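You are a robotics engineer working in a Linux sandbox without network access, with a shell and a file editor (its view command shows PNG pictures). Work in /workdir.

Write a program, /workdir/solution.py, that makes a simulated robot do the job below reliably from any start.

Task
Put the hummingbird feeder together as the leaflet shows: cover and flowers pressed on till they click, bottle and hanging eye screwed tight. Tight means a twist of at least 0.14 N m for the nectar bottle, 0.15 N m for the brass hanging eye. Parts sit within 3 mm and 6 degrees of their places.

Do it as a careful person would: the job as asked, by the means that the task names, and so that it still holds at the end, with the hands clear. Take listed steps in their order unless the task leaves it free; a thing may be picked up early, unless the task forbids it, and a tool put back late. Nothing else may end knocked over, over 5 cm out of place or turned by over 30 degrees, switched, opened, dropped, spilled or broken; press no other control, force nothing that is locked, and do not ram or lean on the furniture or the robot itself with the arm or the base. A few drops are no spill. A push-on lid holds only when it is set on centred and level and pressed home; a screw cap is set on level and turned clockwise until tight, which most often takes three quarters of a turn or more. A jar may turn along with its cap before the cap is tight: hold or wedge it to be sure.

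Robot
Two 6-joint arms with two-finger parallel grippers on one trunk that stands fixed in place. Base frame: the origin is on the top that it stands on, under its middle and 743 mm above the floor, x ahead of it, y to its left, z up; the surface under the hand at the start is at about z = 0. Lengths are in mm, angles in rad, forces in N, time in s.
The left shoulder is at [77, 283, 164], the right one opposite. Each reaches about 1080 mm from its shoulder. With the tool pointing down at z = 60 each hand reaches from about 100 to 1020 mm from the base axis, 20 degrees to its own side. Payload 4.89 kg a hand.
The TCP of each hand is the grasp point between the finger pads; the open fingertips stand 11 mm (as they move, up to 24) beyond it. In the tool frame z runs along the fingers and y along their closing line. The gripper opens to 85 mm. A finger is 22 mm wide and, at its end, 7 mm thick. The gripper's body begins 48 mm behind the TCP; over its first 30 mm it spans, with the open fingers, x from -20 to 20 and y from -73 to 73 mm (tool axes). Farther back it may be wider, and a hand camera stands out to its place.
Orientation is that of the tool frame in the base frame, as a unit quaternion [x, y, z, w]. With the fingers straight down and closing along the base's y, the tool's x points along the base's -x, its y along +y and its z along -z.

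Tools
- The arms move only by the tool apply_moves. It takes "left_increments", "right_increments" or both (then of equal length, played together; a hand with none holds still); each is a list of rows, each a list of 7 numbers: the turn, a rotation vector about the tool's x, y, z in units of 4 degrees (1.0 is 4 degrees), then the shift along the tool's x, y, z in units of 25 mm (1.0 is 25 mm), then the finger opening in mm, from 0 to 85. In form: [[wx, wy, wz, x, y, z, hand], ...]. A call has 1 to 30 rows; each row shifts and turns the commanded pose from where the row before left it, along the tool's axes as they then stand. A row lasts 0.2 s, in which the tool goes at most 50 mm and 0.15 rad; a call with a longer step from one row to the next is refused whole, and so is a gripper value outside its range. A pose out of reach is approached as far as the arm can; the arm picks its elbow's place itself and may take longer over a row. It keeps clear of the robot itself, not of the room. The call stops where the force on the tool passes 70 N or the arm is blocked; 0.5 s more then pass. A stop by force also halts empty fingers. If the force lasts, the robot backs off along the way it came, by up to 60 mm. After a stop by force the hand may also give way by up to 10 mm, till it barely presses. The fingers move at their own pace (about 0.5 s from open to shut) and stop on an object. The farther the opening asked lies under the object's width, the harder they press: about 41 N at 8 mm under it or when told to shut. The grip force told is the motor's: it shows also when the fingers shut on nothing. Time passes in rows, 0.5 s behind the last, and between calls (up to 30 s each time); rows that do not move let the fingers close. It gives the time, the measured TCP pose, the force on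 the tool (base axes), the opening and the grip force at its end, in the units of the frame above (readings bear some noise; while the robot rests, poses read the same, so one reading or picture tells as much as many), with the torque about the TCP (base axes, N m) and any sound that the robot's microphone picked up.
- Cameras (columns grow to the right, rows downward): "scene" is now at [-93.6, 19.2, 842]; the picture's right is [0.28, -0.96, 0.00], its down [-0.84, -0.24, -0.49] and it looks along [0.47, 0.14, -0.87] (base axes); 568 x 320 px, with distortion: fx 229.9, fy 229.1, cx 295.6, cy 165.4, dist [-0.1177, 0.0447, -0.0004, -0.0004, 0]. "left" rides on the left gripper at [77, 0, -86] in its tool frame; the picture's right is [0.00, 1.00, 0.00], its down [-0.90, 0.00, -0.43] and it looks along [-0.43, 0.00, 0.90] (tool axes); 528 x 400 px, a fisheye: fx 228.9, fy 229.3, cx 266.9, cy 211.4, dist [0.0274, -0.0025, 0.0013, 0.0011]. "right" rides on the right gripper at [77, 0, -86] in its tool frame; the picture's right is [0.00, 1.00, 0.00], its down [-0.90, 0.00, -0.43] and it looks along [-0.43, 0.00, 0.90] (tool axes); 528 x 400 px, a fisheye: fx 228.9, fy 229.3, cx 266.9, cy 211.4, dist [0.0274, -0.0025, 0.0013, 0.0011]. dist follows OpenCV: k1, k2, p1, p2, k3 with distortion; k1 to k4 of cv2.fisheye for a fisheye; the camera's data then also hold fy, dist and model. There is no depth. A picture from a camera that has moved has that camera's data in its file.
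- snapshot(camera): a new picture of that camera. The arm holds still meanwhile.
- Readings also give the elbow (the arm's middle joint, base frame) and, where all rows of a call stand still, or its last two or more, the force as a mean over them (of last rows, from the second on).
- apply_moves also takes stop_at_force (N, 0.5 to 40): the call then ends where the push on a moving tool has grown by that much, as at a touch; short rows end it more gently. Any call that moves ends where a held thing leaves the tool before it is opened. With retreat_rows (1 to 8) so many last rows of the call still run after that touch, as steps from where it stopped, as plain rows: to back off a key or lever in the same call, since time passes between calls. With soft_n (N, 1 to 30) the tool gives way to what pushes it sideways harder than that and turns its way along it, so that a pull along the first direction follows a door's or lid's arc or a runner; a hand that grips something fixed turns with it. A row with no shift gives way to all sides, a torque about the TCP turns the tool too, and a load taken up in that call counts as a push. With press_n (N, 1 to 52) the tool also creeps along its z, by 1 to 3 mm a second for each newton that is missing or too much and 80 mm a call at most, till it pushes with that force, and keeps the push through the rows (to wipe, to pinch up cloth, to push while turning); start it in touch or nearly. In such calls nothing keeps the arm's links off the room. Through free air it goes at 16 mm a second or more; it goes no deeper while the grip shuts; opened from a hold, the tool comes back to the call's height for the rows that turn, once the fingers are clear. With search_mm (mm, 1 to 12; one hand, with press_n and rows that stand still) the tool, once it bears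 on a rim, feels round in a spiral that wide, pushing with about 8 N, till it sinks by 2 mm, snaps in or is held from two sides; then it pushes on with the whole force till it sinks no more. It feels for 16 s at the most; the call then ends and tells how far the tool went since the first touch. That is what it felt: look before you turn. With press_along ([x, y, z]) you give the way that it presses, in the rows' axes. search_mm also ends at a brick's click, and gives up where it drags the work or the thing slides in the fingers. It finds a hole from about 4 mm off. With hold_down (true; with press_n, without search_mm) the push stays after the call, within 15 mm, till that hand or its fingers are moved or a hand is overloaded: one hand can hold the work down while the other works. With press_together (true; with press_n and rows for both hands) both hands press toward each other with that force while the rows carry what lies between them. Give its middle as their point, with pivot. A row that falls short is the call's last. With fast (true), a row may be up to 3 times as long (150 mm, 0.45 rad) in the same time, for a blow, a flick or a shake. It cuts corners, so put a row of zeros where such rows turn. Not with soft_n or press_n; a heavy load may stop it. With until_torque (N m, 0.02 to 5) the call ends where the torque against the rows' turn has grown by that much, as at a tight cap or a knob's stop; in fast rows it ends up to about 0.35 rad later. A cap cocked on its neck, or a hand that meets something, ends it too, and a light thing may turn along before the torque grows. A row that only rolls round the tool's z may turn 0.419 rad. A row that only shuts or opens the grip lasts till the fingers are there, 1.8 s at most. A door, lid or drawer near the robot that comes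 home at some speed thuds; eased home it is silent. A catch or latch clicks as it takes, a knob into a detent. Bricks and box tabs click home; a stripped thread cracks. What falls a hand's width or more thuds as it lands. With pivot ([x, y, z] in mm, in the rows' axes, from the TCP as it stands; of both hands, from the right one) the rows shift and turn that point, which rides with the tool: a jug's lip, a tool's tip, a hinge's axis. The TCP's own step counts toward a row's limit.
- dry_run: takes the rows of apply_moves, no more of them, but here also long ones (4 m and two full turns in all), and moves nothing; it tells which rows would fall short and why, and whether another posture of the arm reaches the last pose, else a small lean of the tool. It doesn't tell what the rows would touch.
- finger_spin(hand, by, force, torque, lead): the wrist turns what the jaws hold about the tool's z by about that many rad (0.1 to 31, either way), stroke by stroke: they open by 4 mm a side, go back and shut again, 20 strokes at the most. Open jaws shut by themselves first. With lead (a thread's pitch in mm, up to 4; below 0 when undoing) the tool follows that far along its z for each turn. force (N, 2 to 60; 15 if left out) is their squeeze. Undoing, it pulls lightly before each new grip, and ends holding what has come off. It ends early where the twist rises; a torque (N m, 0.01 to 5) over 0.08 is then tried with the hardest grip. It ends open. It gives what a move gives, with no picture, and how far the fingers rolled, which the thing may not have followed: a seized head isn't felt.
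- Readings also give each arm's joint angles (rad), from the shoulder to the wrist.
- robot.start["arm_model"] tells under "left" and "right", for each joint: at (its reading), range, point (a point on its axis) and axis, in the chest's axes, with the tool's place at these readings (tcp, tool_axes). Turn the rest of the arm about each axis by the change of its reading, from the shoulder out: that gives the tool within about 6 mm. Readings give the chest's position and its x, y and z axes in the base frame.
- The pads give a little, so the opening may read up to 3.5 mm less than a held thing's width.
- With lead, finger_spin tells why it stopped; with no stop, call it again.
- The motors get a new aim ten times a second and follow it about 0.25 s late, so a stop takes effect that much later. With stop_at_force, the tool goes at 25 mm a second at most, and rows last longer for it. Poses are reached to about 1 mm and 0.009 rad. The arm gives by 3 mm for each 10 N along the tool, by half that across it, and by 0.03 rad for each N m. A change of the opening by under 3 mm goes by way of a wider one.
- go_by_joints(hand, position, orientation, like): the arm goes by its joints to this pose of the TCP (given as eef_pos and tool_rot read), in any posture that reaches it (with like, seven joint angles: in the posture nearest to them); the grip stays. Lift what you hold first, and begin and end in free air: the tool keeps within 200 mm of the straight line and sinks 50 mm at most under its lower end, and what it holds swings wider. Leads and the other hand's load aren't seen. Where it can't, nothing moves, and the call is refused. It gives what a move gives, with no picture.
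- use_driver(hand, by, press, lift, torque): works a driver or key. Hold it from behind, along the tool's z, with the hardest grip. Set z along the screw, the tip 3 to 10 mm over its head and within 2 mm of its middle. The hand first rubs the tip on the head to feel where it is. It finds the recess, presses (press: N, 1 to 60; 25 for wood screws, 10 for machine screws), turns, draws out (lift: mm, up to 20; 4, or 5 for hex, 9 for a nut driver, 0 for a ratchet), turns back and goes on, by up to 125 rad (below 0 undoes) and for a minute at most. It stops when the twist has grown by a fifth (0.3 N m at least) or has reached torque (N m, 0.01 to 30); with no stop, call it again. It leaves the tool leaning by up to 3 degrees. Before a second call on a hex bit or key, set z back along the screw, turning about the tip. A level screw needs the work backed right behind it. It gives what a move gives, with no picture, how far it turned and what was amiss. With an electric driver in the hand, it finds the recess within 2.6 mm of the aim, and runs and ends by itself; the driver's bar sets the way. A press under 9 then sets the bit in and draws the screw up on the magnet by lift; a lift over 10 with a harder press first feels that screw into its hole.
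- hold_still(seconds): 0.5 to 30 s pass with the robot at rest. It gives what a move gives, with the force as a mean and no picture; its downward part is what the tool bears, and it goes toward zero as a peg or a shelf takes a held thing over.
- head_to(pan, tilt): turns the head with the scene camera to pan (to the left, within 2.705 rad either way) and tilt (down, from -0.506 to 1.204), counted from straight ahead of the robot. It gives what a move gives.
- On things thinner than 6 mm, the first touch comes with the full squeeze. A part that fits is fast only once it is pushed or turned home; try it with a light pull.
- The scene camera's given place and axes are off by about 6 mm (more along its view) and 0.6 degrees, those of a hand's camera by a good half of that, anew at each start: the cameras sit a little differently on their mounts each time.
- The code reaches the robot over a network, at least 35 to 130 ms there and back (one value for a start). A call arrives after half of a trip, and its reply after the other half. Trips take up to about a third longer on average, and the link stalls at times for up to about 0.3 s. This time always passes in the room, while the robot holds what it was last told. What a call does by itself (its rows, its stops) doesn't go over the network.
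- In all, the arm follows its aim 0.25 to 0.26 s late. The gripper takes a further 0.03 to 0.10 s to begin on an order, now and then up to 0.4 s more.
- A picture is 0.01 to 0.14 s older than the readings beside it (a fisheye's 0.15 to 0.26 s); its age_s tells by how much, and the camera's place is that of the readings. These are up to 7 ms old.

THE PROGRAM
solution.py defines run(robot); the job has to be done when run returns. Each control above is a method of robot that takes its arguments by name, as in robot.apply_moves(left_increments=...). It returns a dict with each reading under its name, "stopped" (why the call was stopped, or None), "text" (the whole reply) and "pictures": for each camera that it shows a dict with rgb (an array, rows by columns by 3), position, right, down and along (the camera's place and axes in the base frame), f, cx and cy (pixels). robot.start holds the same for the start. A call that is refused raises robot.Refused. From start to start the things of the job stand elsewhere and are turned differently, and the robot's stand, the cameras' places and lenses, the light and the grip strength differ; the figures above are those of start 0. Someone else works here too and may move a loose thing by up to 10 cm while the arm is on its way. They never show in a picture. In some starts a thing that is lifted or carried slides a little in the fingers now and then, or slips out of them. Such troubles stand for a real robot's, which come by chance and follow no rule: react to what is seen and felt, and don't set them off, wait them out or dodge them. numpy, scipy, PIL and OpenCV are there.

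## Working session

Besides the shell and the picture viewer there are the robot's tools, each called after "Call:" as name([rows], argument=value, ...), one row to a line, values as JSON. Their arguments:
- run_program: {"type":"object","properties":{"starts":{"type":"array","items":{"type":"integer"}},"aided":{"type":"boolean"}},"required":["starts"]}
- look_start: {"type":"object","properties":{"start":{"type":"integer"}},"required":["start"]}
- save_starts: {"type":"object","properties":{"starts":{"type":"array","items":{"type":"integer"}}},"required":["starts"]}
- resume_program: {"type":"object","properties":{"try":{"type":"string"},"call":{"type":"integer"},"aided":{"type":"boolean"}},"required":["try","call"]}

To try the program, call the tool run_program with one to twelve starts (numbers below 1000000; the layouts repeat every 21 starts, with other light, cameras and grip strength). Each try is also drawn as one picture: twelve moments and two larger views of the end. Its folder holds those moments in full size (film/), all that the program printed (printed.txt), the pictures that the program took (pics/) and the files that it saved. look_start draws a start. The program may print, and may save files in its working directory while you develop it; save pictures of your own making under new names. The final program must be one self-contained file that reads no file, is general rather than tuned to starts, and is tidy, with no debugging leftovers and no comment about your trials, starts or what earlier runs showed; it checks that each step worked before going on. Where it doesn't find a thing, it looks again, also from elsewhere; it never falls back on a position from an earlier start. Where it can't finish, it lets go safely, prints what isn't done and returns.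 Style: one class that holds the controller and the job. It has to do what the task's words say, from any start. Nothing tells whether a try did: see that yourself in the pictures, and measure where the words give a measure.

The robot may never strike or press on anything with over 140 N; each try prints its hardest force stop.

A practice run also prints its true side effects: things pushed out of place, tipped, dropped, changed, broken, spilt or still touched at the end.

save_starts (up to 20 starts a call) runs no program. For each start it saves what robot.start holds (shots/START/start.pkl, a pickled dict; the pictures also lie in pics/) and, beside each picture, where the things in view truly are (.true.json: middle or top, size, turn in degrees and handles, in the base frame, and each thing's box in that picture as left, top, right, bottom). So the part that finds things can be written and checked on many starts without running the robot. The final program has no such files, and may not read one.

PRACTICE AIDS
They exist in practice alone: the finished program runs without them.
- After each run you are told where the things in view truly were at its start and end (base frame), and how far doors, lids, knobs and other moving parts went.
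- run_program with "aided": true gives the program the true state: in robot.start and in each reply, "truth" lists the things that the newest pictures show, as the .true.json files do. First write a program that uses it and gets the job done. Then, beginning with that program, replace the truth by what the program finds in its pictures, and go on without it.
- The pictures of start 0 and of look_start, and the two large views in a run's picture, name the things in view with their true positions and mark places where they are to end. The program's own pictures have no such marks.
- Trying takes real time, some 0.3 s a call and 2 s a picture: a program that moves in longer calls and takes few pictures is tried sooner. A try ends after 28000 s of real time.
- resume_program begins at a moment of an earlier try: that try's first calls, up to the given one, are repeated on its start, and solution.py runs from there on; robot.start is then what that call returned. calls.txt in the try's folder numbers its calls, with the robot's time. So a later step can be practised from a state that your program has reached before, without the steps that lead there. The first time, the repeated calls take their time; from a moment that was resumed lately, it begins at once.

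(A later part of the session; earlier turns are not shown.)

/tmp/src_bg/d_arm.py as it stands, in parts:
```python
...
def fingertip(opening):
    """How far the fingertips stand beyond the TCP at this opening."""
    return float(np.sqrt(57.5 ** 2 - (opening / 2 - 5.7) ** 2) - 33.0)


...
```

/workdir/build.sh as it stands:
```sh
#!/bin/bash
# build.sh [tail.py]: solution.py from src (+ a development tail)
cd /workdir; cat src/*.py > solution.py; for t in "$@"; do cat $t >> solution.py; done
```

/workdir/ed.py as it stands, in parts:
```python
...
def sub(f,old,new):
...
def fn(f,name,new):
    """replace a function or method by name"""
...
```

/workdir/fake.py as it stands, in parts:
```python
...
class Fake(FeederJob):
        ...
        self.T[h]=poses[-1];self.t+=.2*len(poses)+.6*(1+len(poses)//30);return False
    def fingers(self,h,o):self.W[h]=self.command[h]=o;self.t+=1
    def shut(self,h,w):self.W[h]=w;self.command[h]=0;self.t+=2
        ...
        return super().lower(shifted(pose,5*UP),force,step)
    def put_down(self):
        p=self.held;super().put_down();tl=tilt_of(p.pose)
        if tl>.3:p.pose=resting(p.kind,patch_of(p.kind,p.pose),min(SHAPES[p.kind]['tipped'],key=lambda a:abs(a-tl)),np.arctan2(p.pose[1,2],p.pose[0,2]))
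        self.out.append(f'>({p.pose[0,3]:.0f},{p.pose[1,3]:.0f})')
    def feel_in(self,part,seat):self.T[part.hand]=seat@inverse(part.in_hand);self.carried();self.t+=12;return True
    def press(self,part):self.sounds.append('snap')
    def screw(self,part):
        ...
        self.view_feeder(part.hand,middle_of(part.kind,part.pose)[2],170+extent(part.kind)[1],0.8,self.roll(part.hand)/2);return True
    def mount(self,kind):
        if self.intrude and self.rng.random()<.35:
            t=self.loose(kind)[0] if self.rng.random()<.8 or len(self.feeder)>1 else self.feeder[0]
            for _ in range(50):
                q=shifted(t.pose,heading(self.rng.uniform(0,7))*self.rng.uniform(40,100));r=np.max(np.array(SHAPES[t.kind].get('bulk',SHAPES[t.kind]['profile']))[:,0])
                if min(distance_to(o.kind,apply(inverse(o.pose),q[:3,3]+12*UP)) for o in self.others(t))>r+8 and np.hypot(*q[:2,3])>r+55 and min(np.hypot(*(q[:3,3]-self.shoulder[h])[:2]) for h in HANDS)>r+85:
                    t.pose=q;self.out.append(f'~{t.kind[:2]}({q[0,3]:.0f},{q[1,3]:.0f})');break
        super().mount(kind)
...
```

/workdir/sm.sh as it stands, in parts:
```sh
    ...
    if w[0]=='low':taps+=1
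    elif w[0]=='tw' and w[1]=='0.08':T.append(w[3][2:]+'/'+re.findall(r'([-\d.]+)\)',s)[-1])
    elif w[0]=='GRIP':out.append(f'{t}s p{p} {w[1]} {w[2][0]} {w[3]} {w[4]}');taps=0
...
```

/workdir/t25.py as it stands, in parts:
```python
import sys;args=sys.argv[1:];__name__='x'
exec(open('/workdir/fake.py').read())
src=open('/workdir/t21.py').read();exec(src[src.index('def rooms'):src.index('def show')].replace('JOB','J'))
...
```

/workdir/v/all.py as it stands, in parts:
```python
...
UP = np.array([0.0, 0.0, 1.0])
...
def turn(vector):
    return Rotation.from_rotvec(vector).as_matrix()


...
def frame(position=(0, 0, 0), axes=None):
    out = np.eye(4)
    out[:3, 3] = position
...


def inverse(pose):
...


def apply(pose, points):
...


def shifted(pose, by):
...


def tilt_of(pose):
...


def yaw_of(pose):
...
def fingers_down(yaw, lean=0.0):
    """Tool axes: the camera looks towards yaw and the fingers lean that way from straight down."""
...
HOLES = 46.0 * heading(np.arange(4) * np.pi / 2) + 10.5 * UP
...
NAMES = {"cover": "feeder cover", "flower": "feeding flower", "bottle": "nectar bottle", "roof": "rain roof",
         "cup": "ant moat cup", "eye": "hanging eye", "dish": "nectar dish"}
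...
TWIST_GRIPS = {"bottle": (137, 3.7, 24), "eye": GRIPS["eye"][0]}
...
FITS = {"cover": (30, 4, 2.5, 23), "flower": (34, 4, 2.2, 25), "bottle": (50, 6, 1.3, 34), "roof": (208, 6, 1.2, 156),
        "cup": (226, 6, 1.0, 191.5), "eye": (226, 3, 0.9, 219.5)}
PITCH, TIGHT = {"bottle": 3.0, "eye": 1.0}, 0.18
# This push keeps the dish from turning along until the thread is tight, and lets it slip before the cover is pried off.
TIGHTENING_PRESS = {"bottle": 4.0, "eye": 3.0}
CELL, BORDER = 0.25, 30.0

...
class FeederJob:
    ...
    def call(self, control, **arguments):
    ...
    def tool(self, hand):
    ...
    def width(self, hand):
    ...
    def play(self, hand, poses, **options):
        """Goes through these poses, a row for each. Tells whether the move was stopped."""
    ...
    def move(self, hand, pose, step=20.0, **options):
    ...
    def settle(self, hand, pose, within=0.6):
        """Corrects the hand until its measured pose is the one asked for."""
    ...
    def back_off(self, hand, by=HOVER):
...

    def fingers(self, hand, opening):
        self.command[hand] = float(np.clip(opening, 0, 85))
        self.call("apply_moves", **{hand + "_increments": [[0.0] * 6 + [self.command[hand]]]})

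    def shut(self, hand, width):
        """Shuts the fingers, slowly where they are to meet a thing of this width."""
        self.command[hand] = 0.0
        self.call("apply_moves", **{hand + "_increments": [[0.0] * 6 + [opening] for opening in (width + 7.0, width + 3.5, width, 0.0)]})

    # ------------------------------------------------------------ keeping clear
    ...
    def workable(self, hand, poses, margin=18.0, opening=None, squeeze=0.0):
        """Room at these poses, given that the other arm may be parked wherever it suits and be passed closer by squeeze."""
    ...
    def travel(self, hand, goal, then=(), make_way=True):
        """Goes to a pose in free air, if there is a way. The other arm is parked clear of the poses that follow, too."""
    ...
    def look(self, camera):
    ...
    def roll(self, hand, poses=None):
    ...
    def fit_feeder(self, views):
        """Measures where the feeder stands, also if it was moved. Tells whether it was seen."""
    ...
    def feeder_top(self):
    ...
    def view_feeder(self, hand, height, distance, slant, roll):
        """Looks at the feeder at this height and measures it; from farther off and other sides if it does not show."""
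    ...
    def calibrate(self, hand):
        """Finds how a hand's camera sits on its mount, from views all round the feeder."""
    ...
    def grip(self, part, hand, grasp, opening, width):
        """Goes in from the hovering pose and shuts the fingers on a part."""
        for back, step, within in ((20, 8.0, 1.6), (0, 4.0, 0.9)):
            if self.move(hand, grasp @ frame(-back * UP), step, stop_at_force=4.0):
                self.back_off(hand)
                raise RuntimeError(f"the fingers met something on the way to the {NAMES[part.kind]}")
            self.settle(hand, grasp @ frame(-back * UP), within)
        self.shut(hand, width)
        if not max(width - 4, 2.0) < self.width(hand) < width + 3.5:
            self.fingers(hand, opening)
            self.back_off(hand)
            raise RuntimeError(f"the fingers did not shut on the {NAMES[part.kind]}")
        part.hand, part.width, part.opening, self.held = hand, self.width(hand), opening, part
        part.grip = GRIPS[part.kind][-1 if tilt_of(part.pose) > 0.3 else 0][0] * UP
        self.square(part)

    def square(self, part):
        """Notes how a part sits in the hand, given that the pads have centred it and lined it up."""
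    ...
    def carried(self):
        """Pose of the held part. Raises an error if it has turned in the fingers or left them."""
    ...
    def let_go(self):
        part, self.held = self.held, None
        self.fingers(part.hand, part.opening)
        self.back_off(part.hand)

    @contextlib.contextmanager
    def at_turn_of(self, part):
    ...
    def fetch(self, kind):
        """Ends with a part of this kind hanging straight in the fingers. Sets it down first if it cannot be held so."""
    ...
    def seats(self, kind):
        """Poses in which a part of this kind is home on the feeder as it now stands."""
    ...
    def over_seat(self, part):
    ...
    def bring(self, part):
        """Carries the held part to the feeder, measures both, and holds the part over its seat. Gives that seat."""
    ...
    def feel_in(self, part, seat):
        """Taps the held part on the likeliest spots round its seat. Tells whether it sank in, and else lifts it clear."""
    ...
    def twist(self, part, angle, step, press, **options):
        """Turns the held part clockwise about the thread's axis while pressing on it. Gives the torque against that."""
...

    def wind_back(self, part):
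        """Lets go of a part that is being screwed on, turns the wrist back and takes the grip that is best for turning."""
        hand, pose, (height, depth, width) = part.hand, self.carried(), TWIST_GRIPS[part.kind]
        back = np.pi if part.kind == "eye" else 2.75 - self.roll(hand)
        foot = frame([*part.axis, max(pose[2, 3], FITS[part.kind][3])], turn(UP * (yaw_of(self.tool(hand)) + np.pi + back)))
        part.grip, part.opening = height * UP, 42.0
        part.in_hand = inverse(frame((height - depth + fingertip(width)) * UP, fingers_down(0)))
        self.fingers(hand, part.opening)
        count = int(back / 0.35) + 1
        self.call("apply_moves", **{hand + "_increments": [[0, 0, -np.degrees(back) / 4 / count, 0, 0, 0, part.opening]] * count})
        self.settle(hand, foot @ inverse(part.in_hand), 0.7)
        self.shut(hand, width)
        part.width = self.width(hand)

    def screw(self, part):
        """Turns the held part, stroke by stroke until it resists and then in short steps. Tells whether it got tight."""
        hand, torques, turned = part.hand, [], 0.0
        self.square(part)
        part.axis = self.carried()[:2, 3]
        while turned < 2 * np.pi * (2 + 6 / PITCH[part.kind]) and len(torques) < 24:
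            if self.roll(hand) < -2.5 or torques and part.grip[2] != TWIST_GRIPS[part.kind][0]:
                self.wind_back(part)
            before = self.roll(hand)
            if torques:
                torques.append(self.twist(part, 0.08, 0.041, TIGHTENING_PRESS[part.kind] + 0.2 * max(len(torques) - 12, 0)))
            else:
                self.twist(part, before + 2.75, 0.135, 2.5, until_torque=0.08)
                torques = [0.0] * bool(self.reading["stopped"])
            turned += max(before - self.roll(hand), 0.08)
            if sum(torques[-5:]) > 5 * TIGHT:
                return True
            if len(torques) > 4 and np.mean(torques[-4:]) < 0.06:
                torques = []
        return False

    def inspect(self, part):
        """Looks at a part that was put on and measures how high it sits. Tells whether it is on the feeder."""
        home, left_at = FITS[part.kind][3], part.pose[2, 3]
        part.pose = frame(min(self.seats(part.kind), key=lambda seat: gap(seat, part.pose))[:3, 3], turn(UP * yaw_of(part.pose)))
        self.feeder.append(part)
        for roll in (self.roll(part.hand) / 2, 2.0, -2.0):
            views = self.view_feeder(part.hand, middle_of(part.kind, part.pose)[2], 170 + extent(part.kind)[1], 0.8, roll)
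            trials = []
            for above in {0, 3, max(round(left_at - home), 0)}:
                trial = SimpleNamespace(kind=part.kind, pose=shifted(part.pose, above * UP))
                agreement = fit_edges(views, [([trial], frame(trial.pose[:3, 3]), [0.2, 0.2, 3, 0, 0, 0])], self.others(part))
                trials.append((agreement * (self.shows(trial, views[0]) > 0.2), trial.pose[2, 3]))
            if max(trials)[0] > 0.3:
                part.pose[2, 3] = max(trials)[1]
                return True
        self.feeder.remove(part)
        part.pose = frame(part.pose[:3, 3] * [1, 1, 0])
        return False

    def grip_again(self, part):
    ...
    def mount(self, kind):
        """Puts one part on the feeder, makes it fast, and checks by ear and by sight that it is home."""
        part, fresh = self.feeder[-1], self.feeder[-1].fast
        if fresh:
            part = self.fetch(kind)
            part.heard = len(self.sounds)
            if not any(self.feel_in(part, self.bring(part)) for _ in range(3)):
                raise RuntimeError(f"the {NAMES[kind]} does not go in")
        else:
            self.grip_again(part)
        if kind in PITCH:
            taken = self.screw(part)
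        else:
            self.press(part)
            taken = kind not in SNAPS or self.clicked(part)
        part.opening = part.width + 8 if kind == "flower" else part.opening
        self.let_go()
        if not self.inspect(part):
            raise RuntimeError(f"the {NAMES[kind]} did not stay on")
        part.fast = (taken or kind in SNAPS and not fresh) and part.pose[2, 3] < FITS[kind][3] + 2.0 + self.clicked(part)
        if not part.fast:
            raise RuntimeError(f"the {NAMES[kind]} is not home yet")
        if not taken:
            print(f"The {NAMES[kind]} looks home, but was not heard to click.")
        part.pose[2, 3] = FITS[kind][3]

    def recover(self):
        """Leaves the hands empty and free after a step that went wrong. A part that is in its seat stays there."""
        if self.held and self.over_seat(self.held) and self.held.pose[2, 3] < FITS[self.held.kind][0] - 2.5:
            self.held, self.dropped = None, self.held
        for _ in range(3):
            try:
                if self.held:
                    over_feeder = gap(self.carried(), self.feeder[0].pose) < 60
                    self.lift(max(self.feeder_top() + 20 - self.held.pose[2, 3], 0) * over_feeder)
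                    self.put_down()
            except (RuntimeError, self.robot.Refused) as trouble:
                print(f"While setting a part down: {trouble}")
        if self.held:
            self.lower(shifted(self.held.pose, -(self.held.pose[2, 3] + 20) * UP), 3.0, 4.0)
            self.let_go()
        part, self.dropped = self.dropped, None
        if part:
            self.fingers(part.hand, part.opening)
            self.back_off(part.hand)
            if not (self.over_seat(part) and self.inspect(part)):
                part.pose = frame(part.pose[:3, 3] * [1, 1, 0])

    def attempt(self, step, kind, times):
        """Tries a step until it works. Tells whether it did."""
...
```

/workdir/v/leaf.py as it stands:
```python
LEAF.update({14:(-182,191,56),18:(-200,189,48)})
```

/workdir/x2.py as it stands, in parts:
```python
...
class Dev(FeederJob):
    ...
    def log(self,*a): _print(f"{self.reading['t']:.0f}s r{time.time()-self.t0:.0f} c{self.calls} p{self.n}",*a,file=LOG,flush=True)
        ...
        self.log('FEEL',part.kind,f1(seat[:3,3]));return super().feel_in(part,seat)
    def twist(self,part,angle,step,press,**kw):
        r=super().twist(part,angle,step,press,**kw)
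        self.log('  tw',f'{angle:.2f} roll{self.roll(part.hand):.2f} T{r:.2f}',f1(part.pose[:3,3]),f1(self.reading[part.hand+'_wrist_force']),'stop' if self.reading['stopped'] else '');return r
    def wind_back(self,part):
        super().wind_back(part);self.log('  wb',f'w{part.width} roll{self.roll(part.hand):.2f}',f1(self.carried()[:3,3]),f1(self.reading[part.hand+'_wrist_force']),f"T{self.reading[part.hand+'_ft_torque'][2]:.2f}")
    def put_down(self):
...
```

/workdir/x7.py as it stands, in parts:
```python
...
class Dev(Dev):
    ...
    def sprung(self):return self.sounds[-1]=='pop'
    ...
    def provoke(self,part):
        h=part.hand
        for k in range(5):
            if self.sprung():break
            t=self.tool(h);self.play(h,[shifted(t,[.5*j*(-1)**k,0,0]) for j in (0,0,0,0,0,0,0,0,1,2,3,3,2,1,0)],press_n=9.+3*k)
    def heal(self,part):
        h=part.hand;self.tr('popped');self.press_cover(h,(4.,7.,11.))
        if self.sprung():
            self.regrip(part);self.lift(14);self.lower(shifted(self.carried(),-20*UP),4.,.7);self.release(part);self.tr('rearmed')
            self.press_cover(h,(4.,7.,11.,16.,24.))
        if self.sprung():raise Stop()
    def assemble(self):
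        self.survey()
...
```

```bash
cd /workdir && cat > /tmp/e1.py <<'E'
exec(open('/workdir/ed.py').read())
sub('g1_motion','''    def fingers(self, hand, opening):
        self.command[hand] = float(np.clip(opening, 0, 85))
        self.call("apply_moves", **{hand + "_increments": [[0.0] * 6 + [self.command[hand]]]})
''','''    def fingers(self, hand, *openings):
        """Takes the fingers through these openings."""
        rows = [[0.0] * 6 + [float(np.clip(opening, 0, 85))] for opening in openings]
        self.command[hand] = rows[-1][6]
        self.call("apply_moves", **{hand + "_increments": rows})
''')
sub('g1_motion','''        self.command[hand] = 0.0
        self.call("apply_moves", **{hand + "_increments": [[0.0] * 6 + [opening] for opening in (width + 7.0, width + 3.5, width, 0.0)]})
''','''        self.fingers(hand, width + 7.0, width + 3.5, width, 0.0)

    def release(self, part):
        """Opens the fingers little by little, so that what they hold settles softly."""
        first = max(self.width(part.hand) - 3.2, self.command[part.hand] + 3.2)
        self.fingers(part.hand, *np.arange(first, part.opening - 3.2, 3.2)[:4], part.opening)
''')
sub('g3_handling','''        self.fingers(part.hand, part.opening)
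        self.back_off(part.hand)

    @contextlib''','''        self.release(part)
        self.back_off(part.hand)

    @contextlib''')
sub('g3_handling','''        part.hand, part.width, part.opening, self.held = hand, self.width(hand), opening, part
''','''        part.hand, part.width, part.opening, part.seated, self.held = hand, self.width(hand), opening, part in self.feeder, part
''')
fn('g4_job','twist','''    def twist(self, part, angle, step, **options):
        """Turns the held part clockwise about the thread's axis. Gives the torque against that."""
        pose = self.carried()
        angles = yaw_of(pose) - np.linspace(0, angle, int(angle / step) + 2)[1:31]
        poses = [frame([*part.axis, pose[2, 3]], turn(UP * each)) @ inverse(part.in_hand) for each in angles]
        self.play(part.hand, poses, **options)
        self.carried()
        return self.reading[part.hand + "_ft_torque"][2]
''')
fn('g4_job','wind_back','''    def wind_back(self, part, firmly):
        """Lets go of a part that is being screwed on, turns the wrist back and takes hold again.

        The eye's ring can also be turned between fingers that stay a little apart, which does not rock the feeder.
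        """
        hand, (height, depth, width) = part.hand, TWIST_GRIPS[part.kind]
        back = np.pi * (self.roll(hand) < -0.7) + part.slack * firmly if part.kind == "eye" else 2.75 - self.roll(hand)
        axes, count = turn(UP * (yaw_of(self.tool(hand)) + np.pi + back)), int(back / 0.35) + 1
        part.level = np.clip(self.carried()[2, 3] - 0.5 * bool(part.slack), FITS[part.kind][3], part.level)
        part.grip, part.opening, part.slack = height * UP, 42.0, 0.0 if firmly else 0.26
        part.in_hand = inverse(frame((height - depth + fingertip(width)) * UP, fingers_down(0)))
        self.release(part)
        self.call("apply_moves", **{hand + "_increments": [[0, 0, -np.degrees(back) / 4 / count, 0, 0, 0, part.opening]] * count})
        if firmly and self.fit_feeder([self.look(hand)]):
            if not self.over_seat(part):
                raise RuntimeError(f"the feeder has shifted under the {NAMES[part.kind]}")
            part.axis = self.seats(part.kind)[0, :2, 3]
        self.settle(hand, frame([*part.axis, part.level], axes) @ inverse(part.in_hand), 0.7 if firmly else 1.2)
        if firmly:
            self.shut(hand, width)
        else:
            self.fingers(hand, width + 12, width + 6)
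        part.width = self.width(hand)
''')
fn('g4_job','screw','''    def screw(self, part):
        """Turns the held part, stroke by stroke until it resists and then in short steps. Tells whether it got tight.

        A push from above keeps the dish from turning along. The turning ends at once if a snap joint springs open.
        """
        hand, torques, turned, pops = part.hand, [], 0.0, self.sounds.count("pop")
        self.square(part)
        part.axis, part.level, part.slack = self.carried()[:2, 3], part.pose[2, 3], 0.0
        while turned < 2 * np.pi * (2 + 6 / PITCH[part.kind]) and len(torques) < 30 and self.sounds.count("pop") == pops:
            before = self.roll(hand)
            if before < -2.5 or torques and (part.slack or part.grip[2] != TWIST_GRIPS[part.kind][0]):
                self.wind_back(part, bool(torques) or part.kind != "eye")
            elif torques:
                torques.append(self.twist(part, 0.06, 0.031, press_n=4.0 + 0.15 * max(len(torques) - 12, 0)))
            else:
                options = dict(until_torque=0.06) if part.slack else dict(until_torque=0.08, press_n=2.5)
                self.twist(part, before + 2.75, 0.135, **options)
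                torques = [0.0] * bool(self.reading["stopped"] or part.slack and turned > 8 * np.pi)
            turned += max(before - self.roll(hand), 0.06)
            if sum(sorted(torques[-6:])[-3:]) > 3 * TIGHT:
                return True
            if len(torques) > 4 and np.mean(torques[-4:]) < 0.05:
                torques = []
        return False

    def poke(self, hand, spots):
        """Presses lightly with the shut fingers on one of these spots of the feeder, reaching in from the side."""
        poses = []
        for spot, lean, aside in itertools.product(spots, (0.6, 0.8, 0.95), (0.0, -0.4, 0.4)):
            inward = self.feeder[0].pose[:3, 3] - spot
            axes = fingers_down(np.arctan2(inward[1], inward[0]) + aside, lean)
            poses.append(frame(spot + 9 * UP - axes @ [11, 0, fingertip(0)], axes))
        poses = np.array(poses)
        room = np.minimum(self.workable(hand, poses, 0.0), self.workable(hand, poses + frame(-9 * UP) - np.eye(4), -15.0))
        room[self.workable(hand, poses @ frame(-POKE_RUN * UP)) < 0] = -1
        for k in [k for k in np.argsort(0.5 * abs(self.roll(hand, poses)) - np.minimum(room, 8)) if room[k] >= 0][:6]:
            if self.travel(hand, poses[k] @ frame(-POKE_RUN * UP), [poses[k]]):
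                if not self.move(hand, poses[k], 8.0, stop_at_force=3.0):
                    self.settle(hand, poses[k], 1.0)
                    for force in (4.0, 7.0):
                        if self.sprung():
                            self.move(hand, shifted(poses[k], -15 * UP), 0.6, stop_at_force=force)
                            self.move(hand, shifted(self.tool(hand), 4 * UP))
                return self.back_off(hand, POKE_RUN)

    def snap_back(self, hand):
        """Presses on the cover, and then on each flower, until a joint that has sprung open clicks again."""
        self.calibrate(hand)
        self.view_feeder(hand, 40, 200 + self.feeder_top() / 3, 0.8, 0.0)
        self.fingers(hand, 0)
        between = apply(self.feeder[1].pose, HOLES @ turn(UP * np.pi / 4))
        for spots in [between] + [apply(thing.pose, [15.5 * UP]) for thing in self.feeder if thing.kind == "flower"]:
            if self.sprung():
                self.poke(hand, spots)
        self.fingers(hand, 42)

    def mend(self):
        for hand in ("right", "left"):
            if self.sprung():
                self.attempt(self.snap_back, hand, 2)
''')
sub('g4_job','''        part, fresh = self.feeder[-1], self.feeder[-1].fast
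        if fresh:
            part = self.fetch(kind)
            part.heard = len(self.sounds)
            if not any(self.feel_in(part, self.bring(part)) for _ in range(3)):
                raise''','''        self.mend()
        part, fresh = self.feeder[-1], self.feeder[-1].fast
        if fresh:
            part = self.fetch(kind)
            part.heard = len(self.sounds)
            part.seated = any(self.feel_in(part, self.bring(part)) for _ in range(3))
            if not part.seated:
                raise''')
sub('g4_job','''        if self.held and self.over_seat(self.held) and self.held.pose[2, 3] < FITS[self.held.kind][0] - 2.5:
''','''        if self.held and self.held.seated:
''')
sub('g4_job','''            self.fingers(part.hand, part.opening)
            self.back_off(part.hand)
            if not (self.over_seat(part) and self.inspect(part)):''','''            self.release(part)
            self.back_off(part.hand)
            if not ((part.seated or self.over_seat(part)) and self.inspect(part)):''')
sub('g4_job','''        if self.sprung():
            raise RuntimeError("all parts''','''        self.mend()
        if self.sprung():
            raise RuntimeError("all parts''')
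sub('b_parts','''PITCH, TIGHT = {"bottle": 3.0, "eye": 1.0}, 0.18
# This push keeps the dish from turning along until the thread is tight, and lets it slip before the cover is pried off.
TIGHTENING_PRESS = {"bottle": 4.0, "eye": 3.0}
''','''PITCH, TIGHT = {"bottle": 3.0, "eye": 1.0}, 0.2
''')
E
cat ed.py; python3 /tmp/e1.py; sed -n 1,13p src/d_arm.py; sed -n '/^def passable/,/^def view_poses/p' src/d_arm.py
```

```text
import re
def sub(f,old,new):
    p='/workdir/src/'+f;s=open(p).read();assert s.count(old)==1,(f,old,s.count(old));open(p,'w').write(s.replace(old,new))
def fn(f,name,new):
    """replace a function or method by name"""
    p='/workdir/src/'+f;s=open(p).read();m=re.search(r'^( *)def '+name+r'\(',s,re.M);ind=m.group(1)
    e=re.search(r'^ {0,%d}(?=[^\s])'%len(ind),s[m.end():].split('\n',1)[1],re.M)
    off=m.end()+len(s[m.end():].split('\n',1)[0])+1
    end=off+e.start() if e else len(s)
    body=s[m.start():end];tail=body[len(body.rstrip('\n')):]
    open(p,'w').write(s[:m.start()]+(new.strip('\n')+tail if new else '')+s[end:])

# ---------------------------------------------------------------- arms

SIDE, OTHER = {"left": 1.0, "right": -1.0}, {"left": "right", "right": "left"}
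UPPER_ARM, FOREARM, WRIST_OFFSET, WRIST_LINK, TOOL_LENGTH = 425.0, 392.0, 134.0, 100.0, 242.0
ROLL_LIMIT, PARKING_RADIUS, PARKING_HEIGHT, HOVER, SQUEEZE = 2.95, 490.0, 540.0, 75.0, 22.0
CAMERA = frame([77.0, 0.0, -86.2], np.array([[0, 1, 0], [-0.9026, 0, -0.4305], [-0.4305, 0, 0.9026]]).T)
CAMERA_SLANT = 0.445
YAWS = np.arange(24) * np.pi / 12
# Where each hand's camera looks over the table from: x, y and the way it faces.
LOOKOUTS = {"right": [(20, -170, 1.9), (130, -150, 2.0), (430, -200, 0.2), (420, 60, 0.3), (260, 140, 1.0)],
            "left": [(420, 230, -0.2), (420, 560, 0.0)]}
MAST = np.array([[0, 0, -20, 0, 0, 20, 48], [-95, 0, 100, 60, 0, 100, 30], [0, 0, 100, -160, 0, 840, 20]], float)
def passable(poses, room_at):
    """Whether a way is clear, or at least no tighter than its ends are. Tries a few of its poses first."""
    for some in (np.concatenate([poses[:-1:5], poses[-1:]]), poses):
        room = room_at(some)
        from_ends = np.linalg.norm(some[:, None, :3, 3] - some[[0, -1], :3, 3], axis=-1)
        if (room < np.minimum(room[[0, -1]] - 1.5 + 0.1 * from_ends, 0).min(1)).any():
            return False
    return True


def view_poses(target, distance, slant):Traceback (most recent call last):
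  File "/tmp/e1.py", line 2, in <module>
    sub('g1_motion','''    def fingers(self, hand, opening):
    ~~~^^^^^^^^^^^^^^^^^^^^^^^^^^^^^^^^^^^^^^^^^^^^^^^^^^^^^
            self.command[hand] = float(np.clip(opening, 0, 85))
            ^^^^^^^^^^^^^^^^^^^^^^^^^^^^^^^^^^^^^^^^^^^^^^^^^^^
    ...<5 lines>...
            self.call("apply_moves", **{hand + "_increments": rows})
            ^^^^^^^^^^^^^^^^^^^^^^^^^^^^^^^^^^^^^^^^^^^^^^^^^^^^^^^^
    ''')
    ^^^^
  File "<string>", line 3, in sub
FileNotFoundError: [Errno 2] No such file or directory: '/workdir/src/g1_motion'
```

```bash
cd /workdir && sed -i "s#p='/workdir/src/'+f;#p='/workdir/src/'+f.removesuffix('.py')+'.py';#" ed.py && sed -i 's/-POKE_RUN \* UP)) < 0\]/-HOVER * UP), 8.0) < 0]/; s/-POKE_RUN/-HOVER/; s/self.back_off(hand, POKE_RUN)/self.back_off(hand)/' /tmp/e1.py && python3 /tmp/e1.py && ./build.sh && python3 - <<'E'
s=open('/workdir/fake.py').read()
s=s.replace("def fingers(self,h,o):self.W[h]=self.command[h]=o;self.t+=1","def fingers(self,h,*o):self.W[h]=self.command[h]=o[-1];self.t+=1")
s=s.replace("    def mount(self,kind):\n","""    def poke(self,hand,spots):
        self.pk=None;super().poke(hand,spots);self.out.append(f'P{hand[0]}{len(spots)}:{self.pk}')
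    def move(self,hand,pose,step=20.,**o):
        if step==.6:self.pk=round(np.degrees(np.pi-tilt_of(pose)));self.need-=1;self.sounds+=['snap']*(self.need<=0)
        return super().move(hand,pose,step,**o)
    def mend(self):
        if os.environ.get('POP') and self.feeder[-1].kind in('bottle','eye'):self.sounds.append('pop');self.need=int(os.environ['POP'])
        super().mend()
    def mount(self,kind):
""")
open('/workdir/fake.py','w').write(s)
s=open('/workdir/x2.py').read()
s=s.replace("def twist(self,part,angle,step,press,**kw):\n        r=super().twist(part,angle,step,press,**kw)","def twist(self,part,angle,step,**kw):\n        r=super().twist(part,angle,step,**kw)")
s=s.replace("def wind_back(self,part):\n        super().wind_back(part);","def wind_back(self,part,firmly):\n        super().wind_back(part,firmly);")
s=s.replace("    def put_down(self):","    def poke(self,hand,spots):\n        super().poke(hand,spots);self.log('NOTE poke',hand,len(spots),self.sprung())\n    def put_down(self):")
open('/workdir/x2.py','w').write(s)
E
sed -i "s/w\[1\]=='0.08'/w[1]=='0.06'/" sm.sh; export OMP_NUM_THREADS=1; (POP=1 timeout 550 python3 fake.py 0 1 2 3 4 5 6 7 8 9 10 & POP=9 timeout 550 python3 fake.py 11 12 13 14 15 16 17 18 19 20; wait) 2>&1 | sed 's/coR.*bo[RL]/../' | cut -c1-230 | head -40
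```

```text
0 t636 cpu22 .. Pr4:54 roR11 cuR eyR
11 t767 cpu27 .. Pr4:46 Pr1:46 Pr1:46 Pr1:34 Pr1:46 roL cuR eyR
1 t670 cpu15 .. Pr4:34 roL cuR11 eyL
12 t754 cpu16 .. Pr4:34 Pr1:46 Pr1:34 Pr1:46 Pr1:46 roL cuL eyR
2 t661 cpu14 .. Pr4:54 roL cuR eyR
13 t770 cpu18 .. Pr4:54 Pr1:34 Pr1:54 Pr1:46 Pr1:34 roL cuR eyL
3 t632 cpu12 .. Pr4:34 roL cuR eyR
14 t776 cpu19 .. Pr4:54 Pr1:46 Pr1:54 Pr1:None Pr1:46 Pl4:34 roR cuR eyR
4 t774 cpu26 .. Pr4:34 roR11 cuR eyR
15 t718 cpu13 .. Pr4:34 Pr1:46 Pr1:46 Pr1:34 Pr1:46 roR cuR eyR
16 t802 cpu14 .. Pr4:34 Pr1:34 Pr1:54 Pr1:46 Pr1:46 roL11 cuR eyR
5 t729 cpu22 .. Pr4:54 roL cuR eyR
6 t636 cpu12 .. Pr4:54 roL11 cuR11 eyR
17 t765 cpu40 .. Pr4:54 Pr1:54 Pr1:34 Pr1:34 Pr1:46 roL11 cuR eyL
7 t749 cpu30 .. Pr4:34 roL cuR eyL
18 t692 cpu12 .. Pr4:34 Pr1:34 Pr1:46 Pr1:34 Pr1:46 roR cuR eyR
8 t638 cpu25 .. Pr4:34 roL cuR eyR
19 t772 cpu21 .. Pr4:34 Pr1:54 Pr1:34 Pr1:46 Pr1:34 roL cuR eyL
20 t747 cpu17 .. Pr4:54 Pr1:34 Pr1:54 Pr1:46 Pr1:46 roL cuR eyR
9 t718 cpu23 .. Pr4:34 roL cuR eyR
10 t645 cpu12 .. Pr4:34 roL cuR11 eyR
```

```bash
cd /workdir && sed -i "s/def press(self,part):self.sounds.append('snap')/def press(self,part):self.sounds+=['snap']*(part.kind in SNAPS)/; s/in('bottle','eye'):self.sounds.append('pop')/in('eye',):self.sounds.append('pop')/" fake.py && export OMP_NUM_THREADS=1; (POP=1 timeout 550 python3 fake.py 0 1 2 3 4 5 6 7 8 9 10 & POP=9 timeout 550 python3 fake.py 11 12 13 14 15 16 17 18 19 20; wait) 2>&1 | sed 's/coR.*bo[RL]/../' | cut -c1-230 | head -40
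```

```text
0 t643 cpu18 .. roR11 cuR eyR Pr4:54
11 t770 cpu20 .. roL cuR eyR Pr4:54 Pr1:54 Pr1:None Pr1:None Pr1:54 Pl4:54 Pl1:54
1 t677 cpu15 .. roL cuR11 eyL Pr4:54
12 t761 cpu13 .. roL cuL eyR Pr4:54 Pr1:54 Pr1:None Pr1:54 Pr1:54 Pl4:54
2 t663 cpu17 .. roL cuR eyR Pr4:54
13 t764 cpu18 .. roL cuR eyL Pr4:54 Pr1:None Pr1:54 Pr1:54 Pr1:None Pl4:54 Pl1:54
3 t638 cpu12 .. roL cuR eyR Pr4:54
14 t770 cpu19 .. roR cuR eyR Pr4:54 Pr1:54 Pr1:54 Pr1:None Pr1:54 Pl4:54
4 t780 cpu19 .. roR11 cuR eyR Pr4:54
15 t753 cpu12 .. roR cuR eyR Pr4:54 Pr1:None Pr1:54 Pr1:None Pr1:54 Pl4:54 Pl1:54
16 t794 cpu13 .. roL11 cuR eyR Pr4:54 Pr1:None Pr1:54 Pr1:54 Pr1:54 Pl4:54
5 t732 cpu18 .. roL cuR eyR Pr4:54
6 t637 cpu10 .. roL11 cuR11 eyR Pr4:54
17 t780 cpu19 .. roL11 cuR eyL Pr4:54 Pr1:54 Pr1:None Pr1:54 Pr1:54 Pl4:54
18 t711 cpu10 .. roR cuR eyR Pr4:54 Pr1:None Pr1:54 Pr1:None Pr1:54 Pl4:54 Pl1:None Pl1:54
7 t755 cpu26 .. roL cuR eyL Pr4:54
19 t787 cpu15 .. roL cuR eyL Pr4:54 Pr1:54 Pr1:None Pr1:54 Pr1:54 Pl4:54
20 t755 cpu14 .. roL cuR eyR Pr4:54 Pr1:None Pr1:54 Pr1:54 Pr1:46 Pl4:54
8 t642 cpu20 .. roL cuR eyR Pr4:54
9 t721 cpu18 .. roL cuR eyR Pr4:54
10 t648 cpu10 .. roL cuR11 eyR Pr4:54
```

```bash
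cd /workdir && cat > x8.py <<'E'
class Dev(Dev):
    def screw(self,part):
        r=super().screw(part);h=part.hand
        if r and part.kind=='eye' and self.feeder[0].pose[0,3]>290 and 'pop' not in self.sounds:
            self.log('NOTE provoke')
            for k in range(4):
                if 'pop' in self.sounds:break
                t=self.tool(h);self.play(h,[t@frame([0,.5*j*(-1)**k,0]) for j in (0,0,0,0,0,0,0,0,1,2,3,3,2,1,0)],press_n=9.+3*k)
        return r
E
./build.sh x2.py x8.py; rm -f log.txt
```

```text
(no output)
```

Call:
run_program(starts=[60,58,49,43,44,52,53,55], aided=true)

```text
start 60: the program ran to its end; ended at 1501 s after 656 calls; force stops 0; side effects: none; picture: runs/036_start60/film.png
truly, at the start (base frame, mm): nectar dish middle [239.0, 29.0, 15.0], turned 41.0 degrees; copper rain roof middle [-82.0, -186.0, 18.0], turned -23.0 degrees; ant moat cup middle [292.0, -239.0, 14.0], turned -138.0 degrees; feeder cover middle [95.0, -106.0, 14.0], turned 42.0 degrees; feeding flower middle [385.0, 304.0, 10.0], turned 35.0 degrees; feeding flower middle [503.0, 103.0, 10.0], turned -86.0 degrees; feeding flower middle [273.0, 235.0, 10.0], turned 158.0 degrees; feeding flower middle [400.0, 65.0, 10.0], turned -73.0 degrees; nectar bottle middle [584.0, 211.0, 96.0], turned -131.0 degrees; brass hanging eye middle [97.0, 138.0, 23.0], turned -139.0 degrees; drying block middle [396.0, 204.0, 10.0], turned 46.0 degrees
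truly, at the end (base frame, mm): nectar dish middle [239.0, 27.0, 15.0], turned 22.0 degrees; copper rain roof middle [238.0, 27.0, 174.0], turned -41.0 degrees; ant moat cup middle [238.0, 27.0, 205.0], turned -80.0 degrees; feeder cover middle [238.0, 27.0, 37.0], turned 32.0 degrees; feeding flower middle [263.0, -12.0, 36.0], turned -22.0 degrees; feeding flower middle [573.0, 169.0, 10.0], turned -64.0 degrees; feeding flower middle [199.0, 3.0, 36.0], turned 145.0 degrees; feeding flower middle [277.0, 52.0, 36.0], turned -70.0 degrees; nectar bottle middle [238.0, 27.0, 130.0], turned 15.0 degrees; brass hanging eye middle [239.0, 27.0, 242.0], turned 1.0 degrees; drying block middle [396.0, 204.0, 10.0], turned 46.0 degrees
Trying again: the fingers did not shut on the feeding flower
capped

start 58: the program ran to its end; ended at 825 s after 399 calls; force stops 0; side effects: none; picture: runs/036_start58/film.png
truly, at the start (base frame, mm): nectar dish middle [271.0, 154.0, 15.0], turned 94.0 degrees; copper rain roof middle [242.0, 495.0, 18.0], turned 87.0 degrees; ant moat cup middle [473.0, 290.0, 14.0], turned 101.0 degrees; feeder cover middle [305.0, 340.0, 14.0], turned -90.0 degrees; feeding flower middle [434.0, 163.0, 10.0], turned 140.0 degrees; feeding flower middle [258.0, -159.0, 12.0], turned 134.0 degrees; feeding flower middle [434.0, 110.0, 10.0], turned -39.0 degrees; feeding flower middle [170.0, -74.0, 10.0], turned 26.0 degrees; nectar bottle middle [456.0, -64.0, 96.0], turned 101.0 degrees; brass hanging eye middle [126.0, 260.0, 23.0], turned -140.0 degrees; leaflet middle [657.0, 361.0, 133.0], turned -86.0 degrees; drying block middle [335.0, -59.0, 10.0], turned -96.0 degrees
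truly, at the end (base frame, mm): nectar dish middle [267.0, 157.0, 15.0], turned -30.0 degrees; copper rain roof middle [266.0, 157.0, 174.0], turned -176.0 degrees; ant moat cup middle [266.0, 157.0, 205.0], turned 10.0 degrees; feeder cover middle [266.0, 157.0, 37.0], turned 150.0 degrees; feeding flower middle [243.0, 117.0, 36.0], turned 21.0 degrees; feeding flower middle [227.0, 180.0, 36.0], turned 50.0 degrees; feeding flower middle [306.0, 134.0, 36.0], turned -144.0 degrees; feeding flower middle [289.0, 196.0, 36.0], turned -65.0 degrees; nectar bottle middle [266.0, 157.0, 130.0], turned 146.0 degrees; brass hanging eye middle [266.0, 156.0, 242.0], turned -89.0 degrees
Trying again: the feeder cover slipped out of the fingers
The feeder is put together.

start 49: the program ran to its end; ended at 951 s after 453 calls; force stops 0; side effects: none; picture: runs/036_start49/film.png
truly, at the start (base frame, mm): nectar dish middle [306.0, 135.0, 15.0], turned -90.0 degrees; copper rain roof middle [287.0, 653.0, 18.0], turned -161.0 degrees; ant moat cup middle [109.0, 294.0, 14.0], turned 174.0 degrees; feeder cover middle [327.0, 356.0, 14.0], turned -4.0 degrees; feeding flower middle [287.0, -183.0, 10.0], turned 178.0 degrees; feeding flower middle [389.0, -67.0, 12.0], turned 56.0 degrees; feeding flower middle [380.0, -156.0, 9.0], turned 31.0 degrees; feeding flower middle [425.0, 9.0, 10.0], turned -106.0 degrees; nectar bottle middle [186.0, -37.0, 96.0], turned -21.0 degrees; brass hanging eye middle [351.0, 499.0, 23.0], turned 60.0 degrees; drying block middle [305.0, -65.0, 10.0], turned -90.0 degrees; leaflet middle [564.0, 377.0, 133.0], turned -77.0 degrees
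truly, at the end (base frame, mm): nectar dish middle [298.0, 134.0, 15.0], turned -153.0 degrees; copper rain roof middle [298.0, 133.0, 174.0], turned 53.0 degrees; ant moat cup middle [298.0, 134.0, 205.0], turned 161.0 degrees; feeder cover middle [298.0, 134.0, 37.0], turned -65.0 degrees; feeding flower middle [279.0, 176.0, 36.0], turned 98.0 degrees; feeding flower middle [257.0, 114.0, 36.0], turned 71.0 degrees; feeding flower middle [340.0, 153.0, 36.0], turned 19.0 degrees; feeding flower middle [318.0, 92.0, 36.0], turned -156.0 degrees; nectar bottle middle [298.0, 134.0, 130.0], turned 61.0 degrees; brass hanging eye middle [299.0, 134.0, 242.0], turned 54.0 degrees
Trying again: the hanging eye is not home yet
The feeder is put together.

start 43: the program ran to its end; ended at 364 s after 171 calls; force stops 0; side effects: none; picture: runs/036_start43/film.png
truly, at the start (base frame, mm): nectar dish middle [218.0, 139.0, 15.0], turned 179.0 degrees; copper rain roof middle [308.0, 609.0, 18.0], turned 80.0 degrees; ant moat cup middle [212.0, 277.0, 14.0], turned 3.0 degrees; feeder cover middle [306.0, 410.0, 14.0], turned -47.0 degrees; feeding flower middle [445.0, 243.0, 10.0], turned -92.0 degrees; feeding flower middle [186.0, -133.0, 10.0], turned 70.0 degrees; feeding flower middle [382.0, 113.0, 10.0], turned 125.0 degrees; feeding flower middle [376.0, -5.0, 12.0], turned 78.0 degrees; nectar bottle middle [459.0, -40.0, 96.0], turned 5.0 degrees; brass hanging eye middle [447.0, 461.0, 23.0], turned 96.0 degrees; drying block middle [297.0, -69.0, 10.0], turned -82.0 degrees
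truly, at the end (base frame, mm): nectar dish middle [216.0, 140.0, 15.0], turned 179.0 degrees; copper rain roof middle [308.0, 609.0, 18.0], turned 80.0 degrees; ant moat cup middle [212.0, 277.0, 14.0], turned 3.0 degrees; feeder cover middle [217.0, 140.0, 37.0], turned -91.0 degrees; feeding flower middle [217.0, 186.0, 36.0], turned -79.0 degrees; feeding flower middle [263.0, 140.0, 36.0], turned 83.0 degrees; feeding flower middle [216.0, 94.0, 36.0], turned 139.0 degrees; feeding flower middle [376.0, -5.0, 12.0], turned 78.0 degrees; nectar bottle middle [459.0, -40.0, 96.0], turned 5.0 degrees; brass hanging eye middle [447.0, 461.0, 23.0], turned 96.0 degrees; drying block middle [297.0, -69.0, 10.0], turned -82.0 degrees
Trying again: no room to grip the feeding flower
Trying again: no room to grip the feeding flower
Trying again: no room to grip the feeding flower
Trying again: no room to grip the feeding flower
Trying again: no room to grip the feeding flower
Trying again: no room to grip the feeding flower
Trying again: no room to grip the feeding flower
Trying again: no room to grip the feeding flower
capped

start 44: the program ran to its end; ended at 850 s after 374 calls; force stops 0; side effects: none; picture: runs/036_start44/film.png
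truly, at the start (base frame, mm): nectar dish middle [358.0, 152.0, 15.0], turned -81.0 degrees; copper rain roof middle [366.0, 554.0, 18.0], turned -164.0 degrees; ant moat cup middle [190.0, 421.0, 14.0], turned -55.0 degrees; feeder cover middle [305.0, 340.0, 14.0], turned -90.0 degrees; feeding flower middle [200.0, 157.0, 10.0], turned -130.0 degrees; feeding flower middle [402.0, -126.0, 10.0], turned 47.0 degrees; feeding flower middle [195.0, -129.0, 10.0], turned 12.0 degrees; feeding flower middle [267.0, -180.0, 10.0], turned -69.0 degrees; nectar bottle middle [497.0, -6.0, 96.0], turned -38.0 degrees; brass hanging eye middle [444.0, 291.0, 23.0], turned 80.0 degrees; leaflet middle [629.0, 366.0, 133.0], turned -105.0 degrees; drying block middle [305.0, -65.0, 10.0], turned -90.0 degrees
truly, at the end (base frame, mm): nectar dish middle [353.0, 138.0, 15.0], turned 164.0 degrees; copper rain roof middle [353.0, 137.0, 174.0], turned 14.0 degrees; ant moat cup middle [353.0, 137.0, 205.0], turned 168.0 degrees; feeder cover middle [353.0, 138.0, 37.0], turned 164.0 degrees; feeding flower middle [398.0, 125.0, 36.0], turned 110.0 degrees; feeding flower middle [341.0, 94.0, 36.0], turned -94.0 degrees; feeding flower middle [309.0, 150.0, 36.0], turned 171.0 degrees; nectar bottle middle [353.0, 138.0, 130.0], turned 22.0 degrees; brass hanging eye middle [353.0, 138.0, 242.0], turned -178.0 degrees
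Trying again: the hanging eye slipped out of the fingers
The feeder is put together.

start 52: the program ran to its end; ended at 784 s after 365 calls; force stops 0; side effects: none; picture: runs/036_start52/film.png
truly, at the start (base frame, mm): nectar dish middle [334.0, 184.0, 15.0], turned -88.0 degrees; copper rain roof middle [342.0, 637.0, 18.0], turned -108.0 degrees; ant moat cup middle [93.0, 264.0, 14.0], turned 38.0 degrees; feeder cover middle [244.0, 430.0, 14.0], turned -172.0 degrees; feeding flower middle [195.0, 95.0, 10.0], turned 39.0 degrees; feeding flower middle [203.0, 28.0, 10.0], turned -101.0 degrees; feeding flower middle [452.0, 48.0, 10.0], turned -74.0 degrees; feeding flower middle [200.0, -57.0, 10.0], turned -150.0 degrees; nectar bottle middle [363.0, -217.0, 96.0], turned 151.0 degrees; brass hanging eye middle [387.0, 339.0, 23.0], turned -180.0 degrees; leaflet middle [603.0, 437.0, 133.0], turned -89.0 degrees; drying block middle [333.0, -104.0, 10.0], turned -101.0 degrees
truly, at the end (base frame, mm): nectar dish middle [337.0, 179.0, 15.0], turned -113.0 degrees; copper rain roof middle [337.0, 179.0, 174.0], turned -54.0 degrees; ant moat cup middle [337.0, 180.0, 205.0], turned 151.0 degrees; feeder cover middle [337.0, 180.0, 37.0], turned -61.0 degrees; feeding flower middle [314.0, 220.0, 36.0], turned 143.0 degrees; feeding flower middle [377.0, 202.0, 36.0], turned 4.0 degrees; feeding flower middle [297.0, 157.0, 36.0], turned 61.0 degrees; feeding flower middle [359.0, 139.0, 36.0], turned -31.0 degrees; nectar bottle middle [337.0, 180.0, 130.0], turned 90.0 degrees; brass hanging eye middle [337.0, 180.0, 242.0], turned 135.0 degrees
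The feeder is put together.

start 53: the program ran to its end; ended at 779 s after 363 calls; force stops 0; side effects: none; picture: runs/036_start53/film.png
truly, at the start (base frame, mm): nectar dish middle [281.0, 91.0, 15.0], turned -90.0 degrees; copper rain roof middle [380.0, 576.0, 18.0], turned 56.0 degrees; ant moat cup middle [171.0, 373.0, 14.0], turned 123.0 degrees; feeder cover middle [345.0, 317.0, 14.0], turned -101.0 degrees; feeding flower middle [448.0, 66.0, 10.0], turned 65.0 degrees; feeding flower middle [222.0, -172.0, 10.0], turned 166.0 degrees; feeding flower middle [352.0, -91.0, 10.0], turned 14.0 degrees; feeding flower middle [172.0, -50.0, 10.0], turned -90.0 degrees; nectar bottle middle [500.0, -128.0, 96.0], turned -80.0 degrees; brass hanging eye middle [103.0, 226.0, 23.0], turned 138.0 degrees; leaflet middle [630.0, 403.0, 133.0], turned -97.0 degrees; drying block middle [417.0, -127.0, 10.0], turned -110.0 degrees
truly, at the end (base frame, mm): nectar dish middle [277.0, 87.0, 15.0], turned 158.0 degrees; copper rain roof middle [277.0, 87.0, 174.0], turned -115.0 degrees; ant moat cup middle [277.0, 87.0, 205.0], turned 20.0 degrees; feeder cover middle [278.0, 87.0, 37.0], turned 158.0 degrees; feeding flower middle [320.0, 70.0, 36.0], turned -10.0 degrees; feeding flower middle [295.0, 130.0, 36.0], turned 83.0 degrees; feeding flower middle [260.0, 44.0, 36.0], turned -52.0 degrees; feeding flower middle [235.0, 104.0, 36.0], turned 128.0 degrees; nectar bottle middle [278.0, 87.0, 130.0], turned -22.0 degrees; brass hanging eye middle [278.0, 87.0, 242.0], turned 80.0 degrees
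Trying again: the feeding flower is not home yet
The feeder is put together.

start 55: the program ran to its end; ended at 998 s after 430 calls; force stops 0; side effects: none; picture: runs/036_start55/film.png
truly, at the start (base frame, mm): nectar dish middle [331.0, 151.0, 15.0], turned -98.0 degrees; copper rain roof middle [352.0, 649.0, 18.0], turned -150.0 degrees; ant moat cup middle [176.0, 377.0, 14.0], turned 50.0 degrees; feeder cover middle [337.0, 372.0, 14.0], turned 115.0 degrees; feeding flower middle [213.0, -198.0, 10.0], turned 163.0 degrees; feeding flower middle [175.0, 109.0, 10.0], turned -22.0 degrees; feeding flower middle [271.0, -208.0, 10.0], turned 60.0 degrees; feeding flower middle [409.0, -119.0, 10.0], turned 150.0 degrees; nectar bottle middle [165.0, -52.0, 96.0], turned -22.0 degrees; brass hanging eye middle [323.0, 497.0, 23.0], turned 111.0 degrees; drying block middle [305.0, -65.0, 10.0], turned -90.0 degrees
truly, at the end (base frame, mm): nectar dish middle [323.0, 153.0, 15.0], turned 160.0 degrees; copper rain roof middle [324.0, 153.0, 174.0], turned 53.0 degrees; ant moat cup middle [324.0, 153.0, 205.0], turned -37.0 degrees; feeder cover middle [323.0, 153.0, 37.0], turned -21.0 degrees; feeding flower middle [280.0, 169.0, 36.0], turned -161.0 degrees; feeding flower middle [307.0, 110.0, 36.0], turned -5.0 degrees; feeding flower middle [366.0, 137.0, 36.0], turned 69.0 degrees; nectar bottle middle [323.0, 153.0, 130.0], turned 17.0 degrees; brass hanging eye middle [323.0, 153.0, 242.0], turned 27.0 degrees
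Trying again: the hanging eye is not home yet
The feeder is put together.
```

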